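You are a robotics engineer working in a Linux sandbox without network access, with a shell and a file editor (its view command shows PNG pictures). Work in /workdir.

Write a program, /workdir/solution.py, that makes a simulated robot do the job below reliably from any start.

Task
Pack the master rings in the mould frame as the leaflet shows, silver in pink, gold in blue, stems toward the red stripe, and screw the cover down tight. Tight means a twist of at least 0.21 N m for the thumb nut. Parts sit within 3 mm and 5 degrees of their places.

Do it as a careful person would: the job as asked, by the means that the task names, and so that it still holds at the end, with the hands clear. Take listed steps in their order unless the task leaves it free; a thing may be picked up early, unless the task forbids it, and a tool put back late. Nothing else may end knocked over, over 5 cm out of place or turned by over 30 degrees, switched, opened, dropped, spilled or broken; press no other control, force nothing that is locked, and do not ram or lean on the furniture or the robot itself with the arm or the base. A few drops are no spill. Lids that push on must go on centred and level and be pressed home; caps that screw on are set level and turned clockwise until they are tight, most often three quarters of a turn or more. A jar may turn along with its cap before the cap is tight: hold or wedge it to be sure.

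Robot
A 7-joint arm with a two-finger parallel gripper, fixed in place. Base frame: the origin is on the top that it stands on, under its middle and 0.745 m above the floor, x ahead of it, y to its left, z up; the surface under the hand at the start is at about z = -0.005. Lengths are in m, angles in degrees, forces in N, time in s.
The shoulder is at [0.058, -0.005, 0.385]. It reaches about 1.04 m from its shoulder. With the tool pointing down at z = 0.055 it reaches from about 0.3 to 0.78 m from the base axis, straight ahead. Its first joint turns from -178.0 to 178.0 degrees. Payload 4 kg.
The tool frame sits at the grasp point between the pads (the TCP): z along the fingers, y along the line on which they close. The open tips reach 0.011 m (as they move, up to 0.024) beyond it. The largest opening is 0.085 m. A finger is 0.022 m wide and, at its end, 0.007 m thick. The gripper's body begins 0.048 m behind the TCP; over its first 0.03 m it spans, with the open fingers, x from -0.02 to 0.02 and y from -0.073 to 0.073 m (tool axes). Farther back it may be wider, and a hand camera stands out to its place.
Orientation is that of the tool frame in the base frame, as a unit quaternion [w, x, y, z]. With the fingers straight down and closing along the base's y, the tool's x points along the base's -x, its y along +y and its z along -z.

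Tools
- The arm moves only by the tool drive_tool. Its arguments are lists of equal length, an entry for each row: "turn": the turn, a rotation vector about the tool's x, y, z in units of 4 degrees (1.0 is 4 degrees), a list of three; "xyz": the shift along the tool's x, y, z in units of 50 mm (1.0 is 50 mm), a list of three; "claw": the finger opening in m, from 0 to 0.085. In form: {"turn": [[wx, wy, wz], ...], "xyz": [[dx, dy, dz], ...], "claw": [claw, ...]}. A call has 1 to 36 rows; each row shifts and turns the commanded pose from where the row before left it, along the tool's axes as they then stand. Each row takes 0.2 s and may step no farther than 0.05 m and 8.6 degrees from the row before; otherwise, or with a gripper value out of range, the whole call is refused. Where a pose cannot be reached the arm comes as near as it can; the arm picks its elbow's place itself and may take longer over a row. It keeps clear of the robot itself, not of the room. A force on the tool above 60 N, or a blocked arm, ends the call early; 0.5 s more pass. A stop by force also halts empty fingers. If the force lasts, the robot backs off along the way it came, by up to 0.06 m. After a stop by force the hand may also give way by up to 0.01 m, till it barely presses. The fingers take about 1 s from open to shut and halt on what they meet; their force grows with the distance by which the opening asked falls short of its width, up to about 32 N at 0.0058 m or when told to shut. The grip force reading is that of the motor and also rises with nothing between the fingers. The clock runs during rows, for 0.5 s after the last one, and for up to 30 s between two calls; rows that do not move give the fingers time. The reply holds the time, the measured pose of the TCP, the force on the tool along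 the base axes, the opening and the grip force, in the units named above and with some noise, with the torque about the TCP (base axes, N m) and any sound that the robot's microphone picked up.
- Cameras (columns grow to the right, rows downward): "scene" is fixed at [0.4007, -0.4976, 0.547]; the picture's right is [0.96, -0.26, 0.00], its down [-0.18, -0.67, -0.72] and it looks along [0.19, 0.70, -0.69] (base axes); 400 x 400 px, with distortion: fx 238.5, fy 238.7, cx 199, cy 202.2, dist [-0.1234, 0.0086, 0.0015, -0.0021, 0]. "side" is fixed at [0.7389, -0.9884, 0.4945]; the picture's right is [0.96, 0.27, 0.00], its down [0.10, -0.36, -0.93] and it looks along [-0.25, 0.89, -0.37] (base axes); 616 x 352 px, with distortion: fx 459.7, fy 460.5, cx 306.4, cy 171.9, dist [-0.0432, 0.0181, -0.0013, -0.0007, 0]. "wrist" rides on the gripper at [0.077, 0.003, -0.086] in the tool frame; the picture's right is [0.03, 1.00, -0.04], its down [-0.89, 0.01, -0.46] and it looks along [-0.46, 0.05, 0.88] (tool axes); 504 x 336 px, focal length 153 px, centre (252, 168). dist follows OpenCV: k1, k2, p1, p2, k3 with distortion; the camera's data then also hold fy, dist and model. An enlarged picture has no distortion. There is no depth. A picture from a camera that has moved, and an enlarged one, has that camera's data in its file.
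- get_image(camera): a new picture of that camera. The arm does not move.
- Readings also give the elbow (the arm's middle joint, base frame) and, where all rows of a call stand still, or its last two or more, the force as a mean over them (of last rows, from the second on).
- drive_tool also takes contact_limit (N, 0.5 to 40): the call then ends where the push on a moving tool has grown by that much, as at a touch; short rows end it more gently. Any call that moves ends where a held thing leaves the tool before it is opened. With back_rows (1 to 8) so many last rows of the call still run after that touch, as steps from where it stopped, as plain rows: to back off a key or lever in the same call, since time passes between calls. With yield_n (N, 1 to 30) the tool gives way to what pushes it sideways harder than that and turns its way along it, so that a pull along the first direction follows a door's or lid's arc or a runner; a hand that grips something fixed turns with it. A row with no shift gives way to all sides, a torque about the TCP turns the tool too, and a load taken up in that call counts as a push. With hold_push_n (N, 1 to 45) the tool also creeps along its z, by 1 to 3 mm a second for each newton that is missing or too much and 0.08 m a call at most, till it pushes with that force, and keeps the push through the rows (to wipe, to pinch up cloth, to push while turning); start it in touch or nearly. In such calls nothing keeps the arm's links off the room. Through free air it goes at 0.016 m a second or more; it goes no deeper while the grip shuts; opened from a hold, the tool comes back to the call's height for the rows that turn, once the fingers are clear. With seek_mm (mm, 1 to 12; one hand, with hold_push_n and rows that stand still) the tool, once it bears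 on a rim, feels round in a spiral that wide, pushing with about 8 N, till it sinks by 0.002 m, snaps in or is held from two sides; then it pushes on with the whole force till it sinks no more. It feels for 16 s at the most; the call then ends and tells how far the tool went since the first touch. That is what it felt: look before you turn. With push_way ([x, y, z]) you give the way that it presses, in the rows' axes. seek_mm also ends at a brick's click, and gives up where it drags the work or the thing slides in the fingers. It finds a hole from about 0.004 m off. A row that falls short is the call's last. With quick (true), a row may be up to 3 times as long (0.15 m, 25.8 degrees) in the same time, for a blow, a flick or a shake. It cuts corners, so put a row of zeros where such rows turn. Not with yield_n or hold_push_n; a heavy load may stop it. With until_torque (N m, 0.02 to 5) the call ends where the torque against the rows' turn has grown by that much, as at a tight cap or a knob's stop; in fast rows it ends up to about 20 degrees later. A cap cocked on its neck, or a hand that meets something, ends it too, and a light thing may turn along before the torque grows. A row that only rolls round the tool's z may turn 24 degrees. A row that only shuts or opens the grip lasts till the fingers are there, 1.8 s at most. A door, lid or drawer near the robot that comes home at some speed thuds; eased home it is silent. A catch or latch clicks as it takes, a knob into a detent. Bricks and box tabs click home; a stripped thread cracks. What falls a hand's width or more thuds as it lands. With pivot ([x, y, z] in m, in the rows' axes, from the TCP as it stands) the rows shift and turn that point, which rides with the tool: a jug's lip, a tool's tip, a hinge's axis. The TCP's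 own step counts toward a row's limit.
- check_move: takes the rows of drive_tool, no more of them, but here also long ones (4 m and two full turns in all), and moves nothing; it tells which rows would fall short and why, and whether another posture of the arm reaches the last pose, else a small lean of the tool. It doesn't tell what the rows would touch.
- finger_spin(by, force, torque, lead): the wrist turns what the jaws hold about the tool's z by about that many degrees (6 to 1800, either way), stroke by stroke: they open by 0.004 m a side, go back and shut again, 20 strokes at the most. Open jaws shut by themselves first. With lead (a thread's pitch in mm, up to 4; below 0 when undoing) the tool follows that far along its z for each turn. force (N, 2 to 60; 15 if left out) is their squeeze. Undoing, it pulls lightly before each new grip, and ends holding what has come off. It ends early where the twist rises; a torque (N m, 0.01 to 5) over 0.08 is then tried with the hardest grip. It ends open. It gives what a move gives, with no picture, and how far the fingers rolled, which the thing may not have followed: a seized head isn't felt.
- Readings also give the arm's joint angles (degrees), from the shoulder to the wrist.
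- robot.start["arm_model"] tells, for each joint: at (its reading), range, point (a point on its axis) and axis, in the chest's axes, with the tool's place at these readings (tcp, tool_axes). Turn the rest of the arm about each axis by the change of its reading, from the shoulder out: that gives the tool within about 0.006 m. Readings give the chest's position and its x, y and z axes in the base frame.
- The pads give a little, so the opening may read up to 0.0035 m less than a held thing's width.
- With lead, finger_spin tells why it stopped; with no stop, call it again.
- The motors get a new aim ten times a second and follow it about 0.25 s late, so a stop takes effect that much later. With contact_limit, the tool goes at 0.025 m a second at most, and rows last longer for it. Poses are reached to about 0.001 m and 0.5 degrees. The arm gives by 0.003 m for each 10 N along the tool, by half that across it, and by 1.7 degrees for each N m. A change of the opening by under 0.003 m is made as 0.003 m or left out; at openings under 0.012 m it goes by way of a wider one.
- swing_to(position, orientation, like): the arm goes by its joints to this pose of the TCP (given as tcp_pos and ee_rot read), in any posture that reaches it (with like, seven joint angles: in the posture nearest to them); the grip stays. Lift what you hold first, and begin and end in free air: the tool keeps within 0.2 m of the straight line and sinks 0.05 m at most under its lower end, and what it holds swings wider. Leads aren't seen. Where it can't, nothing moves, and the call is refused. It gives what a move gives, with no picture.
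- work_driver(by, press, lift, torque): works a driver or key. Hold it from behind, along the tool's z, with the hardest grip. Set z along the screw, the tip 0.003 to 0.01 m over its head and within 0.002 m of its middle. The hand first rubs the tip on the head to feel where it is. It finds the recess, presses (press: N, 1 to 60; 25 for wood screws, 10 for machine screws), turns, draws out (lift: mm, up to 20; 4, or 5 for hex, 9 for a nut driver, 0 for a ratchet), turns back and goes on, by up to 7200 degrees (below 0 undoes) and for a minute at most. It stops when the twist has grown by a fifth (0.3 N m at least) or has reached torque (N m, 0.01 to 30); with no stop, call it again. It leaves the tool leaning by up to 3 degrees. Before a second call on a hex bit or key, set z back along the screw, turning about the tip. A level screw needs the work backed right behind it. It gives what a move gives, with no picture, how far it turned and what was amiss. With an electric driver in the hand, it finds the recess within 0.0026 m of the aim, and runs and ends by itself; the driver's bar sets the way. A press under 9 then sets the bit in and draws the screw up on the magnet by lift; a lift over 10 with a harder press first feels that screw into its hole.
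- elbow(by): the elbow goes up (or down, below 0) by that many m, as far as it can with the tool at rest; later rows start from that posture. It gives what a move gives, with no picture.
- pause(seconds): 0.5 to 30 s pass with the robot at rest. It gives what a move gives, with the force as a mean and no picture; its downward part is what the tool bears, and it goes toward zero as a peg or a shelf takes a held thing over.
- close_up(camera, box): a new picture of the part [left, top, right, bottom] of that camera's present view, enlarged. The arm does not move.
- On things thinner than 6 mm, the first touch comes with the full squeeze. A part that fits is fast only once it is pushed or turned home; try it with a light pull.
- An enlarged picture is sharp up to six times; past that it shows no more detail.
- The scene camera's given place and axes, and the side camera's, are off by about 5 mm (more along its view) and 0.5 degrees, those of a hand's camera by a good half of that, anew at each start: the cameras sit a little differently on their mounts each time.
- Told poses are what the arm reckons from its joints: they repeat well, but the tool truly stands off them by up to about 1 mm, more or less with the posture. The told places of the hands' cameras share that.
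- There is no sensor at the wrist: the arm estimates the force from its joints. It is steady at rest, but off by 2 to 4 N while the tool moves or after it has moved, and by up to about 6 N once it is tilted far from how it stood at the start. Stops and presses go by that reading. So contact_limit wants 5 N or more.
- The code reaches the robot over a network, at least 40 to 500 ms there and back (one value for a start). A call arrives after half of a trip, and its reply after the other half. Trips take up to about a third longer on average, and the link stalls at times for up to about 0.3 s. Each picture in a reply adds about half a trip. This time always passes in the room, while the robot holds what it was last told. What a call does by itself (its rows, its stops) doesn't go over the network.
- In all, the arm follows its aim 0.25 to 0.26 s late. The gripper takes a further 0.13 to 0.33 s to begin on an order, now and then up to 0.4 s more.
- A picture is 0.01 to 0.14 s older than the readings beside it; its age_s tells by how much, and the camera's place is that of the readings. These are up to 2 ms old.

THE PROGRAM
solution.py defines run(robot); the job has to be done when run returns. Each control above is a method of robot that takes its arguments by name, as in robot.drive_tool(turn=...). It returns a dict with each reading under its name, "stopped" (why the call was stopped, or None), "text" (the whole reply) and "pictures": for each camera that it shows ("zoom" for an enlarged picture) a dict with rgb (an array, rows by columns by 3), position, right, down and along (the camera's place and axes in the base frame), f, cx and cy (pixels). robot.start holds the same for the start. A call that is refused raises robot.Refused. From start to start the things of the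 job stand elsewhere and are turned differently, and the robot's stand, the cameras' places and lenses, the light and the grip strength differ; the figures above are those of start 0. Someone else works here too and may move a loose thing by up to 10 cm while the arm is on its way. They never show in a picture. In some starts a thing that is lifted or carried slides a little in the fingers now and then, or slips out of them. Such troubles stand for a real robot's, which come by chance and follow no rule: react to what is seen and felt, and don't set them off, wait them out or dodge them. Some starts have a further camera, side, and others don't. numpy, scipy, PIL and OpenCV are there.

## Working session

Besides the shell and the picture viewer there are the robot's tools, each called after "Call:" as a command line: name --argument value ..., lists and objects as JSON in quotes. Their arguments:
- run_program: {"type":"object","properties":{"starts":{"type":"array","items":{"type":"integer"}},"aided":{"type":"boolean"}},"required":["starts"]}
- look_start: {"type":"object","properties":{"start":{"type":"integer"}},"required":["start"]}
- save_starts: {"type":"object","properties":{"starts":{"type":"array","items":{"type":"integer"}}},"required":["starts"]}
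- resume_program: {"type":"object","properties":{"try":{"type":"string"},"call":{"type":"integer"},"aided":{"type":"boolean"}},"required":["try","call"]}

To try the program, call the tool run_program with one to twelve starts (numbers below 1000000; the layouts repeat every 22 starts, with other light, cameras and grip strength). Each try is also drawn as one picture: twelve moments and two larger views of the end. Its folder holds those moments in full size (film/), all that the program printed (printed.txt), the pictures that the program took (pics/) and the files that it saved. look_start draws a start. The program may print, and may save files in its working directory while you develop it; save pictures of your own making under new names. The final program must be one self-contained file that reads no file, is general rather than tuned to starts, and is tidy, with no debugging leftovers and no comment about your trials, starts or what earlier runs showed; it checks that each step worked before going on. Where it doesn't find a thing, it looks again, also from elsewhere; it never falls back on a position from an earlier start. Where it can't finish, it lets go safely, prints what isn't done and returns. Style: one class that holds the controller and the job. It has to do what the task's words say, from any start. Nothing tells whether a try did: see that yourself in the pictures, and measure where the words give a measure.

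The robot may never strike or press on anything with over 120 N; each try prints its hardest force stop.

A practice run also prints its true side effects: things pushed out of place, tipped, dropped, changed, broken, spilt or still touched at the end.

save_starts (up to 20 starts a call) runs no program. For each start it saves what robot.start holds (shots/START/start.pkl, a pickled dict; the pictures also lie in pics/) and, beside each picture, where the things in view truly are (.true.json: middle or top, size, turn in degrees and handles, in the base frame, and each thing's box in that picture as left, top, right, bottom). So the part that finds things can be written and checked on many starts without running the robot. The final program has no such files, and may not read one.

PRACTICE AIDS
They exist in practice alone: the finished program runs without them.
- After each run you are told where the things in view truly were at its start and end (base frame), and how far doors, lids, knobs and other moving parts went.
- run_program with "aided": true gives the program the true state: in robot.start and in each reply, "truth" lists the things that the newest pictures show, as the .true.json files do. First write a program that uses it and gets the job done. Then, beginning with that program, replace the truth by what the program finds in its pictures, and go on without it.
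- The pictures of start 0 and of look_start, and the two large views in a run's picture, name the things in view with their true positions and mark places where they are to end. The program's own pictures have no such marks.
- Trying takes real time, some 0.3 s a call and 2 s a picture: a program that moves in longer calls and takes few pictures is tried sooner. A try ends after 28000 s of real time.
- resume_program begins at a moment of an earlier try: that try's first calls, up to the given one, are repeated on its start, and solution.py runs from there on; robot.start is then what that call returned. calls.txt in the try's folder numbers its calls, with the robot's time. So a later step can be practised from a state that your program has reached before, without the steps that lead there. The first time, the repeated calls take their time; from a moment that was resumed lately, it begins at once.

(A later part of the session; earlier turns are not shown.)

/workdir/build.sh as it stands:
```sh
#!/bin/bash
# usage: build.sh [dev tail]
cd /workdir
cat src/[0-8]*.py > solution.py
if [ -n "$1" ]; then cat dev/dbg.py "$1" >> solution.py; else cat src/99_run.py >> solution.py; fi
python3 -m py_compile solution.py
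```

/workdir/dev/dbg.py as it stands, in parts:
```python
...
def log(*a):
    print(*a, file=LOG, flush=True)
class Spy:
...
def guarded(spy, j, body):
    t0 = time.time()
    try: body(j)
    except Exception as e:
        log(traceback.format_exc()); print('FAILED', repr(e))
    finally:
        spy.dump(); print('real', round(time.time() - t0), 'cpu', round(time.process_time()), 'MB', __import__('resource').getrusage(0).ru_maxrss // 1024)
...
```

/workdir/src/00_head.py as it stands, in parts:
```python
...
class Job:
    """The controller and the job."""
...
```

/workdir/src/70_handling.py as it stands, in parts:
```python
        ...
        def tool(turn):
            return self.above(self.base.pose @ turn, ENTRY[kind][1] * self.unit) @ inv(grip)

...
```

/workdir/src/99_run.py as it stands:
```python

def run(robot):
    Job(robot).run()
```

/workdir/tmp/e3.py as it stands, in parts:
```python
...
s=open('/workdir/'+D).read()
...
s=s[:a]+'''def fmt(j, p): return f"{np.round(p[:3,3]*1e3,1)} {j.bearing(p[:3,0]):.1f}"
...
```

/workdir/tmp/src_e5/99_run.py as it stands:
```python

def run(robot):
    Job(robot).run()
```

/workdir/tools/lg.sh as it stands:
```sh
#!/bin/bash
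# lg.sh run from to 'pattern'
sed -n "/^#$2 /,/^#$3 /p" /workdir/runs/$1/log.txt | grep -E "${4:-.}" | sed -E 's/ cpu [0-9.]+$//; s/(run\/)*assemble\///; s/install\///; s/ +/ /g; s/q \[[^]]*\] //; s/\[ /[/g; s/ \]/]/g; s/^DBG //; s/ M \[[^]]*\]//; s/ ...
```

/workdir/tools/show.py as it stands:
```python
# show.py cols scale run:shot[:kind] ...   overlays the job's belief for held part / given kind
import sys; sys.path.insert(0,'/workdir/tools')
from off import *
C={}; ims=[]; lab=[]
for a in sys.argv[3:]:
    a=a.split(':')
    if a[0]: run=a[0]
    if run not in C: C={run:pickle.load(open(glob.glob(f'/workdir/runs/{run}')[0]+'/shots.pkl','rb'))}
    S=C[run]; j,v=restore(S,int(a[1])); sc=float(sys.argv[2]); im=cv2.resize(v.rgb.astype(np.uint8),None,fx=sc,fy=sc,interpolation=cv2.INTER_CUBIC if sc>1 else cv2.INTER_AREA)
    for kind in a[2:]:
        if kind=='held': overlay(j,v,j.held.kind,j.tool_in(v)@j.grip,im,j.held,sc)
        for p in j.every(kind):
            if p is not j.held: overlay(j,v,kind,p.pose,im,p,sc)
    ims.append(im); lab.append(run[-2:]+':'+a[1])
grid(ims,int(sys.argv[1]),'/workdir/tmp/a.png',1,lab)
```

```bash
cd /workdir && N=50 W=150 tools/lg.sh 033_start53 936 2000 'DBG|feel|set_claw|STOP|stopped'
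```

```text
sight tumbled nut None r0.050 NONE TRUE [-8.9 -76.9 6.5] yaw 0.0 tilt 68/0
sight tumbled nut None r0.050 NONE TRUE [-8.9 -76.9 6.5] yaw 0.0 tilt 68/0
sight tumbled nut None r0.050 NONE TRUE [-8.9 -76.9 -7.2] yaw 0.0 tilt 68/0
sight tumbled nut None r0.050 NONE TRUE [-8.9 -76.9 -7.2] yaw 0.0 tilt 68/0
sight tumbled nut None r0.050 NONE TRUE [-8.9 -76.9 -22.8] yaw 0.0 tilt 68/0
sight tumbled nut None r0.050 NONE TRUE [-8.9 -76.9 -22.8] yaw 0.0 tilt 68/0
sight nut None r0.050 NONE TRUE [-8.6 -76.7 -68.4] yaw 0.0 tilt 68/0
sight nut None r0.050 NONE TRUE [-8.6 -76.7 -68.4] yaw 0.0 tilt 68/0
sight tumbled nut None r0.140 [573.7 -283.2 11.4] 28.2 [0.88]
sight tumbled nut None r0.020 [573.7 -283.2 13.6] 28.2 [0.92]
measure tumbled nut [573.7 -283. 12.6] 28.1 True TRUE [0.2 -0.2 -0.4] yaw 0.0 tilt 68/68
find_again tumbled nut True [573.7 -283. 12.6] 28.1
choose_hold tumbled nut yaw -26 tilt -58 direct False
#962 fetch/pick/set_claw 2 [532.8 -353.9 113.3] F [-0.4, 1.0, 0.6] gap 40.0 0.0 
sight tumbled nut None r0.015 [573.8 -283.3 13.2] 28.1 [0.96]
sight tumbled nut None r0.015 [573.8 -283.6 12.8] 28.1 [0.87]
measure tumbled nut [573.7 -283.4 12.4] 28.1 True TRUE [0.4 0.1 -0.1] yaw 0.0 tilt 68/68
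close_in tumbled nut [573.8 -283.5 12.6] 28.1 TRUE [0.2 0.3 -0.1] yaw 0.0 tilt 68/68
#971 fetch/pick/feel 5 [581.6 -287.2 41.2] F [0.1, -0.1, 1.8] gap 40.0 0.2 STOP 4
TROUBLE the fingers do not get round the tumbled nut run/fetch/pick
#972 withdraw/set_claw 2 [580.3 -286.7 41.2] F [0.3, 0.5, 0.3] gap 40.0 0.0 
sight tumbled nut None r0.050 [573.7 -283.2 13.7] 46.8 [0.92]
sight tumbled nut None r0.020 [574.3 -283.1 13.8] 46.8 [0.92]
measure tumbled nut [573.9 -283.4 12.5] 46.3 True TRUE [0.2 0. -0.] yaw 0.0 tilt 68/68
find_again tumbled nut True [573.9 -283.4 12.5] 46.3
choose_hold tumbled nut yaw -47 tilt -48 direct False
#979 fetch/pick/set_claw 2 [592.1 -200.3 97.8] F [-0.8, -0.2, 0.7] gap 40.0 0.1 
sight tumbled nut None r0.015 [573.9 -283.2 13.3] 46.3 [0.98]
sight tumbled nut None r0.015 [573.8 -283.1 13.] 46.3 [0.9]
measure tumbled nut [573.9 -283.2 13.5] 46.5 True TRUE [-0.5 0.6 -0.5] yaw 0.0 tilt 68/68
close_in tumbled nut [573.9 -283.2 13.5] 46.5 TRUE [-0.5 0.5 -0.5] yaw 0.0 tilt 68/68
#986 fetch/pick/feel 6 [568.5 -281. 29.2] F [-0.1, 0.3, 1.0] gap 40.0 0.0 
#987 fetch/pick/set_claw 2 [568.6 -281.1 29.6] F [0.0, 0.3, 1.3] gap 28.5 34.1 
#997 fetch/set_aside/feel 5 [279.7 235. 31.5] F [0.1, -1.5, 2.4] gap 28.5 33.8 
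#998 fetch/set_aside/release/set_claw 2 [279.7 235. 31.5] F [0.2, -1.5, 3.0] gap 33.5 0.1 
sight tumbled nut None r0.050 [279.9 235. 14.4] -120.1 [0.99]
sight tumbled nut None r0.020 [281.3 234.5 13.7] -120.1 [0.95]
measure tumbled nut [280.4 234.4 11.] -120.1 True TRUE [-0.6 -0.8 -0.8] yaw 0.0 tilt 0/3
find_again nut True [280.4 234.4 11.] 0.0
choose_hold nut yaw 90 tilt -10 direct True
#1010 fetch/pick/set_claw 2 [276.6 286.2 125.3] F [0.3, 0.6, 0.1] gap 39.7 0.1 
sight nut None r0.015 [280.3 234.5 12.2] 0.0 [0.94 1.]
sight nut None r0.015 [280.4 235.3 11.2] 0.0 [1. 1.]
measure nut [280.3 234.4 10.2] 0.0 True TRUE [-0.3 0.6 -0.1] yaw 0.0 tilt 0/0
close_in nut [280.4 234.4 10.2] 0.0 TRUE [-0.4 0.6 -0.1] yaw 0.0 tilt 0/0
#1020 fetch/pick/feel 4 [280.6 236.7 26.] F [1.2, 0.0, 1.6] gap 39.7 0.0 
#1021 fetch/pick/set_claw 2 [280.7 236.7 26.2] F [1.5, 0.1, 1.7] gap 28.5 33.9 
check_grip nut d [0.2 -0.1 -0.] [-0.1 -0.3 0.] TRUE [0.7 -0.5 0.4] yaw 0.0 tilt 0/0
```

```bash
cd /workdir && cat dev/t_full.py; cat > dev/t_drop.py <<'E'

class Clumsy(Spy):
    CHANCE = dict(pin=.5, frame=.3, bed=.3, ring=.6, pad=.45, cover=.6, nut=.55)
    def __init__(s, robot):
        Spy.__init__(s, robot); s.busy = False; s.left = None; s.drops = {}; s.was = None
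        s.rng = np.random.default_rng(int(abs(np.sum(robot.start['joint angles'])) * 100) + int(robot.start['pictures']['wrist']['rgb'].sum()) % 1000)
    def __getattr__(s, name):
        plain = Spy.__getattr__(s, name)
        def call(**kw):
            j = s.job; names = [f.name for f in traceback.extract_stack()]
            if s.busy: return plain(**kw)
            if j.held is not s.was:
                s.was = j.held; s.left = None
                if j.held is not None and s.rng.random() < s.CHANCE[j.held.kind] * .3 ** s.drops.get(id(j.held), 0):
                    s.left = int(s.rng.integers(1, 16))
            if s.left is not None:
                s.left -= 1
                if s.left < 0 and name in ('drive_tool', 'swing_to') and 'release' not in names:
                    s.left = None; s.busy = True; part = j.held; s.drops[id(part)] = s.drops.get(id(part), 0) + 1
                    height = j.tool[2, 3] - j.table
                    amount = np.clip((height - (.12 if part.kind in ('frame', 'cover') else .07)) * 400, 0, 20)
                    turn = np.r_[s.rng.uniform(-1, 1, 2) * amount / 16, 0].tolist()
                    log(f'DBG DROP {part.kind} height {height*1e3:.0f} turn {np.multiply(turn, 16)}')
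                    s.drive_tool(turn=[turn] * 4, xyz=[[0, 0, 0]] * 4, claw=[j.claw] * 4)
                    wide = min(.085, j.width + .008)
                    s.drive_tool(turn=[[0, 0, 0]] * 2, xyz=[[0, 0, 0]] * 2, claw=[wide] * 2)
                    r = s.drive_tool(turn=[[-t for t in turn]] * 4, xyz=[[0, 0, 0]] * 4, claw=[wide] * 4)
                    s.busy = False
                    return r
            return plain(**kw)
        return call
def run(robot):
    spy = Clumsy(robot); j = spy.job = Job(spy)
    guarded(spy, j, Job.run)
E
./build.sh dev/t_drop.py; cat tools/tr.py
```

```text
def run(robot):
    spy = Spy(robot); j = spy.job = Job(spy)
    guarded(spy, j, Job.run)
# tr.py run...: compact list of troubles
import sys,re,glob
for d in sorted(x for a in sys.argv[1:] for x in glob.glob(f'/workdir/runs/{a}*')):
    out=[];n=0
    for l in open(d+'/log.txt'):
        m=re.match(r'#(\d+)',l)
        if m: n=m[1]
        if l.startswith('DBG TROUBLE'): out.append(f"#{n} "+l[12:].rsplit(' ',1)[0].replace('the ',''))
        if l.startswith('Traceback'): out.append('CRASH')
        if 'passed its limit' in l or 'blocked' in l: out.append(f'#{n} FORCE')
    print(d.split('/')[-1],'; '.join(out))
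```

Call:
run_program --starts '[56,57,58,59,60,61]' --aided true

```text
start 56: the program ran to its end; ended at 2437 s after 1577 calls; force stops 0; side effects: none; picture: runs/034_start56/film.png
truly, at the start (base frame, m): mould clamp base middle [0.453, 0.162, 0.02], turned 164.0 degrees; double mould frame middle [0.673, 0.048, 0.003], turned 38.0 degrees; cover plate middle [0.191, 0.131, 0.007], turned 6.0 degrees; guide pin middle [0.618, 0.193, 0.017], turned -176.0 degrees; rubber bed middle [-0.015, 0.263, 0.0], turned -38.0 degrees; master ring middle [0.435, 0.323, 0.018], turned 33.0 degrees; rubber pad middle [0.093, 0.298, 0.008], turned -22.0 degrees; guide pin middle [0.655, 0.2, 0.017], turned 67.0 degrees; rubber bed middle [0.188, 0.426, 0.0], turned -168.0 degrees; master ring middle [0.387, 0.292, 0.018], turned 33.0 degrees; rubber pad middle [0.855, 0.332, 0.008], turned -20.0 degrees; thumb nut middle [0.708, 0.353, 0.001], turned 10.0 degrees; thumb nut middle [0.535, 0.306, 0.001], turned 87.0 degrees; wooden block middle [0.093, 0.298, 0.0], turned -22.0 degrees; talc jar middle [-0.055, 0.497, 0.041], turned -46.0 degrees; leaflet middle [0.458, 0.51, 0.122], turned -1.0 degrees
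truly, at the end (base frame, m): mould clamp base middle [0.454, 0.162, 0.02], turned 164.0 degrees; double mould frame middle [0.453, 0.162, 0.016], turned -16.0 degrees; cover plate middle [0.453, 0.163, 0.037], turned -16.0 degrees; guide pin middle [0.443, 0.128, 0.018], turned 164.0 degrees; rubber bed middle [0.482, 0.153, 0.013], turned 164.0 degrees; master ring middle [0.483, 0.155, 0.015], turned 163.0 degrees; rubber pad middle [0.482, 0.153, 0.021], turned -16.0 degrees; guide pin middle [0.463, 0.196, 0.018], turned 103.0 degrees; rubber bed middle [0.424, 0.17, 0.013], turned 164.0 degrees; master ring middle [0.424, 0.173, 0.015], turned -16.0 degrees; rubber pad middle [0.424, 0.17, 0.021], turned -16.0 degrees; thumb nut middle [0.523, 0.142, 0.036], turned -133.0 degrees; thumb nut middle [0.384, 0.182, 0.036], turned 36.0 degrees; pin block middle [0.677, 0.205, 0.002], turned 11.0 degrees; ring rest middle [0.406, 0.32, 0.007], turned 33.0 degrees
solution.py:1100: RuntimeWarning: Mean of empty slice.
  return (strain + 8 * (1 - seen.mean()) + 5 * screened + 500 * low
  ret = ret.dtype.type(ret / rcount)
The mould is packed, and both nuts are tight.
real 2273 cpu 214 MB 521

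start 57: the program ran to its end; ended at 2505 s after 1319 calls; force stops 0; side effects: none; picture: runs/034_start57/film.png
truly, at the start (base frame, m): mould clamp base middle [0.509, -0.001, 0.025], turned 109.0 degrees; double mould frame middle [0.281, 0.149, 0.007], turned 8.0 degrees; cover plate middle [0.745, 0.08, 0.011], turned -177.0 degrees; guide pin middle [0.566, 0.194, 0.021], turned -59.0 degrees; rubber bed middle [0.048, 0.334, 0.003], turned -98.0 degrees; master ring middle [0.441, 0.19, 0.021], turned -25.0 degrees; rubber pad middle [0.161, 0.343, 0.012], turned 24.0 degrees; guide pin middle [0.604, 0.206, 0.021], turned -79.0 degrees; rubber bed middle [0.243, 0.013, 0.003], turned 49.0 degrees; master ring middle [0.495, 0.168, 0.021], turned -21.0 degrees; rubber pad middle [0.749, 0.389, 0.012], turned -26.0 degrees; thumb nut middle [0.615, 0.353, 0.005], turned -3.0 degrees; thumb nut middle [0.669, 0.32, 0.005], turned -150.0 degrees; ring rest middle [0.473, 0.191, 0.01], turned -21.0 degrees; pin block middle [0.628, 0.213, 0.005], turned 18.0 degrees
truly, at the end (base frame, m): mould clamp base middle [0.509, -0.001, 0.025], turned 109.0 degrees; double mould frame middle [0.509, -0.002, 0.021], turned 109.0 degrees; cover plate middle [0.508, -0.002, 0.044], turned 108.0 degrees; guide pin middle [0.473, -0.014, 0.023], turned -57.0 degrees; rubber bed middle [0.519, -0.033, 0.017], turned 109.0 degrees; master ring middle [0.521, -0.032, 0.02], turned 109.0 degrees; rubber pad middle [0.52, -0.033, 0.026], turned -71.0 degrees; guide pin middle [0.544, 0.011, 0.023], turned -77.0 degrees; rubber bed middle [0.499, 0.029, 0.017], turned 109.0 degrees; master ring middle [0.501, 0.03, 0.02], turned 109.0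 degrees; rubber pad middle [0.498, 0.028, 0.026], turned -71.0 degrees; thumb nut middle [0.484, 0.072, 0.043], turned -134.0 degrees; thumb nut middle [0.534, -0.075, 0.043], turned 60.0 degrees; ring rest middle [0.473, 0.191, 0.01], turned -21.0 degrees; pin block middle [0.628, 0.213, 0.005], turned 18.0 degrees
The mould is packed, and both nuts are tight.
real 2306 cpu 210 MB 519

start 58: the program ran to its end; ended at 1124 s after 747 calls; force stops 0; side effects: none; picture: runs/034_start58/film.png
truly, at the start (base frame, m): mould clamp base middle [0.475, 0.064, 0.025], turned 106.0 degrees; double mould frame middle [0.775, 0.066, 0.006], turned -7.0 degrees; cover plate middle [0.225, 0.112, 0.01], turned -173.0 degrees; guide pin middle [0.65, 0.286, 0.021], turned 164.0 degrees; rubber bed middle [0.324, 0.319, 0.003], turned -167.0 degrees; master ring middle [0.46, 0.287, 0.021], turned -16.0 degrees; rubber pad middle [0.155, 0.276, 0.012], turned 11.0 degrees; guide pin middle [0.69, 0.279, 0.021], turned -148.0 degrees; rubber bed middle [0.16, 0.371, 0.003], turned 102.0 degrees; master ring middle [0.515, 0.272, 0.021], turned -26.0 degrees; rubber pad middle [0.866, 0.187, 0.012], turned 18.0 degrees; thumb nut middle [0.669, 0.169, 0.004], turned 139.0 degrees; thumb nut middle [0.61, 0.256, 0.004], turned 156.0 degrees; ring rest middle [0.492, 0.292, 0.009], turned -16.0 degrees; leaflet middle [0.494, 0.476, 0.124], turned -3.0 degrees; pin block middle [0.715, 0.275, 0.005], turned -9.0 degrees
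truly, at the end (base frame, m): mould clamp base middle [0.475, 0.064, 0.025], turned 106.0 degrees; double mould frame middle [0.775, 0.066, 0.006], turned -7.0 degrees; cover plate middle [0.225, 0.112, 0.01], turned -173.0 degrees; guide pin middle [0.438, 0.053, 0.023], turned 120.0 degrees; rubber bed middle [0.324, 0.319, 0.003], turned -167.0 degrees; master ring middle [0.46, 0.287, 0.021], turned -16.0 degrees; rubber pad middle [0.155, 0.276, 0.012], turned 11.0 degrees; guide pin middle [0.445, 0.068, 0.015], turned -167.0 degrees; rubber bed middle [0.16, 0.371, 0.003], turned 102.0 degrees; master ring middle [0.515, 0.272, 0.021], turned -26.0 degrees; rubber pad middle [0.866, 0.187, 0.012], turned 18.0 degrees; thumb nut middle [0.669, 0.169, 0.004], turned 139.0 degrees; thumb nut middle [0.61, 0.256, 0.004], turned 156.0 degrees; pin block middle [0.715, 0.275, 0.005], turned -10.0 degrees; ring rest middle [0.492, 0.292, 0.009], turned -16.0 degrees; wooden block middle [0.866, 0.187, 0.002], turned 18.0 degrees
Not done: the lying pin is not where it was; not in place: pin, frame, pink bed, blue bed, silver ring, gold ring, pink pad, blue pad, cover, nut, nut.
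real 895 cpu 236 MB 518

start 59: the program ran to its end; ended at 2363 s after 1475 calls; force stops 0; side effects: none; picture: runs/034_start59/film.png
truly, at the start (base frame, m): mould clamp base middle [0.221, 0.414, 0.02], turned -113.0 degrees; double mould frame middle [0.186, 0.204, 0.002], turned -16.0 degrees; cover plate middle [0.134, 0.663, 0.006], turned -77.0 degrees; guide pin middle [0.323, 0.25, 0.016], turned 162.0 degrees; rubber bed middle [0.257, 0.604, -0.001], turned -74.0 degrees; master ring middle [0.357, 0.461, 0.017], turned -91.0 degrees; rubber pad middle [0.242, 0.778, 0.008], turned -70.0 degrees; guide pin middle [0.328, 0.211, 0.016], turned 55.0 degrees; rubber bed middle [0.541, 0.694, -0.001], turned -112.0 degrees; master ring middle [0.357, 0.402, 0.017], turned -90.0 degrees; rubber pad middle [0.323, 0.049, 0.008], turned -91.0 degrees; thumb nut middle [0.302, 0.093, 0.0], turned 152.0 degrees; thumb nut middle [0.378, 0.25, 0.0], turned -71.0 degrees; mould carton middle [0.566, 0.066, 0.026], turned -58.0 degrees; pin block middle [0.331, 0.186, 0.001], turned -83.0 degrees; wooden block middle [0.323, 0.049, -0.001], turned -91.0 degrees
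truly, at the end (base frame, m): mould clamp base middle [0.221, 0.414, 0.02], turned -113.0 degrees; double mould frame middle [0.186, 0.204, 0.002], turned -16.0 degrees; cover plate middle [0.134, 0.663, 0.006], turned -77.0 degrees; guide pin middle [0.255, 0.399, 0.018], turned -132.0 degrees; rubber bed middle [0.257, 0.604, -0.001], turned -74.0 degrees; master ring middle [0.357, 0.461, 0.017], turned -91.0 degrees; rubber pad middle [0.242, 0.778, 0.008], turned -70.0 degrees; guide pin middle [0.198, 0.299, -0.003], turned -154.0 degrees; rubber bed middle [0.541, 0.694, -0.001], turned -112.0 degrees; master ring middle [0.357, 0.402, 0.017], turned -90.0 degrees; rubber pad middle [0.323, 0.049, 0.008], turned -91.0 degrees; thumb nut middle [0.302, 0.093, 0.0], turned 152.0 degrees; thumb nut middle [0.378, 0.25, 0.0], turned -71.0 degrees; pin block middle [0.331, 0.186, 0.001], turned -83.0 degrees; wooden block middle [0.323, 0.049, -0.001], turned -91.0 degrees; ring rest middle [0.371, 0.432, 0.005], turned -90.0 degrees
Not done: the lying pin is not where it was; not in place: pin, frame, pink bed, blue bed, silver ring, gold ring, pink pad, blue pad, cover, nut, nut.
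real 1523 cpu 328 MB 613

start 60: the program ran to its end; ended at 1556 s after 1034 calls; force stops 1, the hardest at 63 N; side effects: none; picture: runs/034_start60/film.png
truly, at the start (base frame, m): mould clamp base middle [0.365, -0.134, 0.019], turned 119.0 degrees; double mould frame middle [0.208, 0.09, 0.0], turned -40.0 degrees; cover plate middle [0.512, -0.416, 0.004], turned 53.0 degrees; guide pin middle [0.582, -0.253, 0.015], turned -82.0 degrees; rubber bed middle [0.365, 0.343, -0.003], turned -131.0 degrees; master ring middle [0.506, -0.038, 0.014], turned 7.0 degrees; rubber pad middle [0.384, 0.22, 0.006], turned -43.0 degrees; guide pin middle [0.605, -0.285, 0.015], turned 118.0 degrees; rubber bed middle [0.649, -0.133, -0.003], turned 47.0 degrees; master ring middle [0.572, -0.029, 0.014], turned 15.0 degrees; rubber pad middle [0.825, -0.228, 0.006], turned -59.0 degrees; thumb nut middle [0.822, -0.35, -0.002], turned 95.0 degrees; thumb nut middle [0.67, -0.161, 0.01], turned -114.0 degrees; wooden block middle [0.384, 0.22, -0.003], turned -43.0 degrees; leaflet middle [0.656, 0.14, 0.119], turned -43.0 degrees; ring rest middle [0.536, -0.019, 0.003], turned 7.0 degrees
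truly, at the end (base frame, m): mould clamp base middle [0.364, -0.134, 0.019], turned 118.0 degrees; double mould frame middle [0.208, 0.09, 0.0], turned -40.0 degrees; cover plate middle [0.512, -0.416, 0.004], turned 53.0 degrees; guide pin middle [0.584, -0.269, 0.011], turned -167.0 degrees; rubber bed middle [0.365, 0.343, -0.003], turned -131.0 degrees; master ring middle [0.506, -0.038, 0.014], turned 7.0 degrees; rubber pad middle [0.384, 0.22, 0.006], turned -43.0 degrees; guide pin middle [0.605, -0.285, 0.015], turned 118.0 degrees; rubber bed middle [0.649, -0.133, -0.003], turned 47.0 degrees; master ring middle [0.572, -0.029, 0.014], turned 15.0 degrees; rubber pad middle [0.825, -0.228, 0.006], turned -59.0 degrees; thumb nut middle [0.822, -0.35, -0.002], turned 95.0 degrees; thumb nut middle [0.67, -0.161, 0.01], turned -114.0 degrees; ring rest middle [0.536, -0.019, 0.003], turned 7.0 degrees; pin block middle [0.619, -0.305, -0.001], turned -55.0 degrees; leaflet middle [0.656, 0.14, 0.119], turned -43.0 degrees
Not done: the fingers missed the lying pin; not in place: pin, pin, frame, pink bed, blue bed, silver ring, gold ring, pink pad, blue pad, cover, nut, nut.
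real 1111 cpu 292 MB 518

start 61: the program ran to its end; ended at 1322 s after 861 calls; force stops 0; side effects: none; picture: runs/034_start61/film.png
truly, at the start (base frame, m): mould clamp base middle [0.497, 0.109, 0.021], turned -176.0 degrees; double mould frame middle [0.322, 0.311, 0.003], turned 24.0 degrees; cover plate middle [0.779, 0.083, 0.007], turned -125.0 degrees; guide pin middle [0.628, 0.329, 0.017], turned 39.0 degrees; rubber bed middle [0.142, 0.496, 0.0], turned -43.0 degrees; master ring middle [0.48, 0.386, 0.018], turned -36.0 degrees; rubber pad middle [0.145, 0.34, 0.008], turned -37.0 degrees; guide pin middle [0.665, 0.314, 0.017], turned 101.0 degrees; rubber bed middle [-0.014, 0.49, 0.0], turned -24.0 degrees; master ring middle [0.531, 0.352, 0.018], turned -32.0 degrees; rubber pad middle [0.886, 0.301, 0.008], turned 12.0 degrees; thumb nut middle [0.755, 0.419, 0.001], turned 53.0 degrees; thumb nut middle [0.65, 0.108, 0.001], turned -101.0 degrees; ring rest middle [0.513, 0.38, 0.006], turned -32.0 degrees; pin block middle [0.688, 0.304, 0.002], turned -23.0 degrees; leaflet middle [0.516, 0.551, 0.122], turned -1.0 degrees
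truly, at the end (base frame, m): mould clamp base middle [0.497, 0.109, 0.021], turned -176.0 degrees; double mould frame middle [0.322, 0.311, 0.003], turned 24.0 degrees; cover plate middle [0.779, 0.083, 0.007], turned -125.0 degrees; guide pin middle [0.64, 0.34, 0.013], turned -50.0 degrees; rubber bed middle [0.142, 0.496, 0.0], turned -43.0 degrees; master ring middle [0.48, 0.386, 0.018], turned -36.0 degrees; rubber pad middle [0.145, 0.34, 0.008], turned -37.0 degrees; guide pin middle [0.665, 0.314, 0.017], turned 101.0 degrees; rubber bed middle [-0.014, 0.49, 0.0], turned -24.0 degrees; master ring middle [0.531, 0.352, 0.018], turned -32.0 degrees; rubber pad middle [0.886, 0.301, 0.008], turned 12.0 degrees; thumb nut middle [0.755, 0.419, 0.001], turned 53.0 degrees; thumb nut middle [0.65, 0.108, 0.001], turned -101.0 degrees; pin block middle [0.688, 0.304, 0.002], turned -23.0 degrees; ring rest middle [0.513, 0.38, 0.006], turned -32.0 degrees
Not done: the lying pin is not where it was; not in place: pin, pin, frame, pink bed, blue bed, silver ring, gold ring, pink pad, blue pad, cover, nut, nut.
real 988 cpu 241 MB 519
```

```bash
cd /workdir; python3 tools/tr.py 034 2>&1 | sed 's/ out of fingers//g' | cut -c1-900
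```

```text
034_start56 #306 pin slipped; #395 frame slipped; #481 bed slipped; #536 bed slipped; #575 bed slipped; #730 ring slipped; #799 ring slipped; #890 pad slipped; #977 pad slipped; #1024 pad slipped; #1108 pad slipped; #1223 nut slipped; #1383 nut is not where it was
034_start57 #416 bed slipped; #459 bed slipped; #564 bed slipped; #635 ring slipped; #708 ring slipped; #774 pad slipped; #873 pad slipped; #927 pad slipped; #1000 cover slipped
034_start58 #302 pin slipped; #357 pin slipped; #451 fingers do not get round lying pin; #501 fingers missed lying pin; #538 fingers do not get round lying pin; #592 fingers do not get round lying pin; #623 lying pin has moved; #666 lying pin has moved; #711 fingers do not get round lying pin; #745 lying pin is not where it was
034_start59 #346 pin slipped; #438 fingers do not get round lying pin; #481 fingers missed lying pin; #520 lying pin is not where it was; #722 lying pin is not where it was; #829 lying pin is not where it was; #1302 lying pin is not where it was; #1411 lying pin is not where it was; #1473 lying pin is not where it was
034_start60 #297 pin slipped; #620 fingers missed lying pin; #681 fingers do not get round lying pin; #733 lying pin is not where it was; #793 FORCE; #796 fingers do not get round lying pin; #894 fingers do not get round lying pin; #939 fingers missed lying pin; #966 lying pin has moved; #1032 fingers missed lying pin
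034_start61 #311 pin slipped; #348 lying pin has moved; #397 lying pin has moved; #649 lying pin has moved; #694 lying pin is not where it was; #727 lying pin is not where it was; #755 lying pin has moved; #819 fingers do not get round lying pin; #859 lying pin is not where it was
```

```bash
cd /workdir; N=42 W=150 tools/lg.sh 034_start58 357 545 'DBG.*(pin|DROP)|feel|pick/set_claw'; echo; N=24 W=150 tools/lg.sh 034_start61 311 400 'DBG.*(pin|DROP)'
```

```text
TROUBLE the pin slipped out of the fingers place/close_in/face/try_travel/follow/note
sight lying pin None r0.050 NONE TRUE [4.3 10.8 13.8] yaw -3.6 tilt 90/0
sight lying pin None r0.050 NONE TRUE [4.3 10.8 13.8] yaw -3.6 tilt 90/0
sight lying pin None r0.050 NONE TRUE [-6.7 -1.6 7.] yaw -76.6 tilt 0/0
sight lying pin None r0.050 NONE TRUE [-6.7 -1.6 7.] yaw -76.6 tilt 0/0
sight lying pin None r0.050 NONE TRUE [-6.7 -1.6 -10.] yaw -76.6 tilt 0/0
sight lying pin None r0.050 NONE TRUE [-6.7 -1.6 -10.] yaw -76.6 tilt 0/0
sight pin None r0.050 [488.3 68.5 147.2] 16.8 [1. 0.47]
sight pin None r0.020 NONE TRUE [-42.6 -36.4 -102.3] yaw 0.0 tilt 0/17
sight pin None r0.020 NONE TRUE [-42.6 -36.4 -102.3] yaw 0.0 tilt 0/17
sight pin None r0.050 [691.6 281.2 77.8] 0.0 [1. 0.34]
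sight pin None r0.020 NONE TRUE [-238.6 -211.5 -71.8] yaw 0.0 tilt 90/6
sight pin None r0.020 NONE TRUE [-238.6 -211.5 -71.8] yaw 0.0 tilt 90/6
sight lying pin None r0.140 NONE TRUE [4.3 10.8 13.8] yaw -3.6 tilt 90/0
sight lying pin None r0.140 NONE TRUE [4.3 10.8 13.8] yaw -3.6 tilt 90/0
sight lying pin None r0.140 NONE TRUE [-6.7 -1.6 7.] yaw -76.6 tilt 0/0
sight lying pin None r0.140 [548.7 13.6 21.3] 16.3 [1. 1. 0.5]
sight lying pin None r0.020 [549.1 11.1 22.1] 16.3 [1. 1. 0.5]
measure lying pin [549.5 11.4 18.4] 16.3 True TRUE [-84.4 83.7 0.5] yaw -3.3 tilt 90/0
find_again lying pin True [549.5 11.4 18.4] 16.3
choose_hold lying pin yaw 90 tilt 35 direct True
#438 fetch/pick/set_claw 2 [523. -74.9 118.7] F [1.6, 1.1, 0.4] gap 19.6 0.1 
sight lying pin None r0.015 [549.3 11.2 13.7] 19.0 [1. nan 1.]
sight lying pin None r0.015 [550.6 11.2 14.3] 17.2 [1. 1. 1.]
measure lying pin [550.3 11.1 17.3] 16.8 True TRUE [-84.3 84.8 10.7] yaw -3.8 tilt 90/5
close_in lying pin [550.4 11.2 17.4] 16.8 TRUE [-84.4 84.7 10.7] yaw -3.8 tilt 90/5
#451 fetch/pick/feel 3 [554.4 -5.1 38.8] F [-0.4, -0.3, 5.0] gap 19.6 0.3 
TROUBLE the fingers do not get round the lying pin fetch/pick
sight lying pin None r0.050 NONE TRUE [-84.5 84.9 13.8] yaw -3.8 tilt 90/0
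sight lying pin None r0.050 NONE TRUE [-84.5 84.9 13.8] yaw -3.8 tilt 90/0
sight lying pin None r0.050 [549.5 12.1 20.1] 16.4 [1. 1. 0.5]
sight lying pin None r0.020 [553.4 8. 11.9] 12.8 [nan 0.86 1.]
measure lying pin [550.6 9.3 16.7] 15.5 False TRUE [-86. 84.8 1.9] yaw -2.5 tilt 90/2
sight lying pin None r0.050 [549. 11.9 33.3] 16.3 [1. 1. 0.6]
sight lying pin None r0.020 [549.6 18.7 30.4] 16.4 [1. 1. 0.6]
measure lying pin [550. 11.9 16.6] 16.4 False TRUE [-84.9 83.5 2.3] yaw -3.4 tilt 90/0
sight lying pin None r0.050 [549.9 11.5 17.6] 16.4 [1. 1. 0.5]
sight lying pin None r0.020 [549.6 12. 16.9] 15.8 [1. 1. 0.5]
measure lying pin [550.1 11.7 16.3] 16.4 True TRUE [-84.9 83.6 5.6] yaw -3.4 tilt 90/3
find_again lying pin True [550.1 11.7 16.3] 16.4
choose_hold lying pin yaw 90 tilt -25 direct True
#477 fetch/pick/set_claw 2 [470. -89.3 118.5] F [0.3, -0.5, -0.7] gap 19.6 0.0 

TROUBLE the pin slipped out of the fingers place/close_in/face/try_travel/move/follow/note
sight lying pin None r0.050 [643.2 343.5 0.8] -49.4 [1. nan 0.8]
sight lying pin None r0.020 [645.9 346. 3.6] -62.7 [0.8 0.71 0.8]
measure lying pin [643.5 345.6 -5.9] -59.7 True TRUE [3.7 -4.8 22.8] yaw 9.7 tilt 90/4
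sight lying pin None r0.050 [638.2 341.3 15.5] -49.7 [0.62 1. 0.6]
sight lying pin None r0.020 [639.4 341.1 15.7] -50.3 [1. 0.88 0.9]
measure lying pin [639.1 341.7 13.9] -50.1 True TRUE [1.9 -0.4 2.9] yaw 0.1 tilt 90/0
find_again lying pin True [639.1 341.7 13.9] -50.1
choose_hold lying pin yaw -90 tilt -20 direct True
sight lying pin None r0.015 [639.1 342.8 10.7] -51.5 [1. nan 1.]
sight lying pin None r0.015 [633.1 335.3 20.7] -47.8 [0.94 0.94 0.9]
measure lying pin [639. 339.8 16.6] -49.0 True TRUE [0.1 0.2 0.1] yaw -1.0 tilt 90/12
TROUBLE the lying pin has moved fetch/pick/close_in
sight lying pin None r0.050 [642.7 340.3 -5.3] -48.1 [1. nan 1.]
sight lying pin None r0.020 [630.3 346. -4.8] -50.3 [1. nan 1.]
measure lying pin [638.5 342.1 17.6] -46.4 False TRUE [0.3 0. -1.5] yaw -3.6 tilt 90/26
sight lying pin None r0.050 [639.5 340.7 16.5] -49.4 [1. 0.75 0.9]
sight lying pin None r0.020 [640.1 340.8 17.4] -50.2 [1. 0.94 0.9]
measure lying pin [639.9 341. 17.] -49.6 True TRUE [0.8 -0.6 -0.2] yaw -0.4 tilt 90/0
find_again lying pin True [639.9 341. 17.] -49.6
choose_hold lying pin yaw 90 tilt 40 direct True
sight lying pin None r0.015 [642.6 338.8 10.4] -40.8 [0.8 1. 1.]
sight lying pin None r0.015 [641.5 342.5 10.8] -49.3 [1. nan 1.]
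measure lying pin [641.4 341. 17.5] -48.8 False TRUE [0.4 -1.2 -0.8] yaw -1.2 tilt 90/10
```

```bash
cd /workdir && for r in 58:357 59:346 60:297 61:311 56:306; do s=${r%:*}; n=${r#*:}; echo -n "$s: "; sed -n "/^#$n /,\$p" runs/034_start$s/log.txt | grep -A1 ' shot ' | grep -B1 'sight lying pin' | grep -o 'shot [0-9]*' | cut -d' ' -f2 | head -40 | tr '\n' ' '; echo; done
```

```text
58: 115 116 117 118 119 120 127 128 129 130 131 132 133 136 137 138 139 140 141 142 143 144 145 146 147 150 151 152 153 154 155 158 159 160 161 162 163 164 165 166 
59: 106 107 108 109 110 111 112 117 118 119 120 121 122 123 124 125 128 129 130 131 132 133 136 137 138 139 140 141 142 143 144 147 148 149 150 151 152 153 154 155 
60: 97 98 99 100 101 102 103 104 109 110 111 112 113 114 115 116 179 180 181 182 183 184 185 186 187 188 189 190 191 192 193 194 195 196 197 198 199 200 203 204 
61: 97 98 99 100 101 102 105 106 107 108 109 110 111 112 115 116 117 118 119 120 121 122 123 124 125 126 127 128 129 130 131 189 190 191 192 193 194 195 196 197 
56: 100 101 102 103 104 105 
```

```bash
cd /workdir && python3 tools/show.py 4 0.66 034_start58:117 :118 :130 :131 034_start59:106 :107 :117 :118 034_start60:97 :98 :99 :100 034_start61:97 :98 :100 :102
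```

```text
(no output)
```

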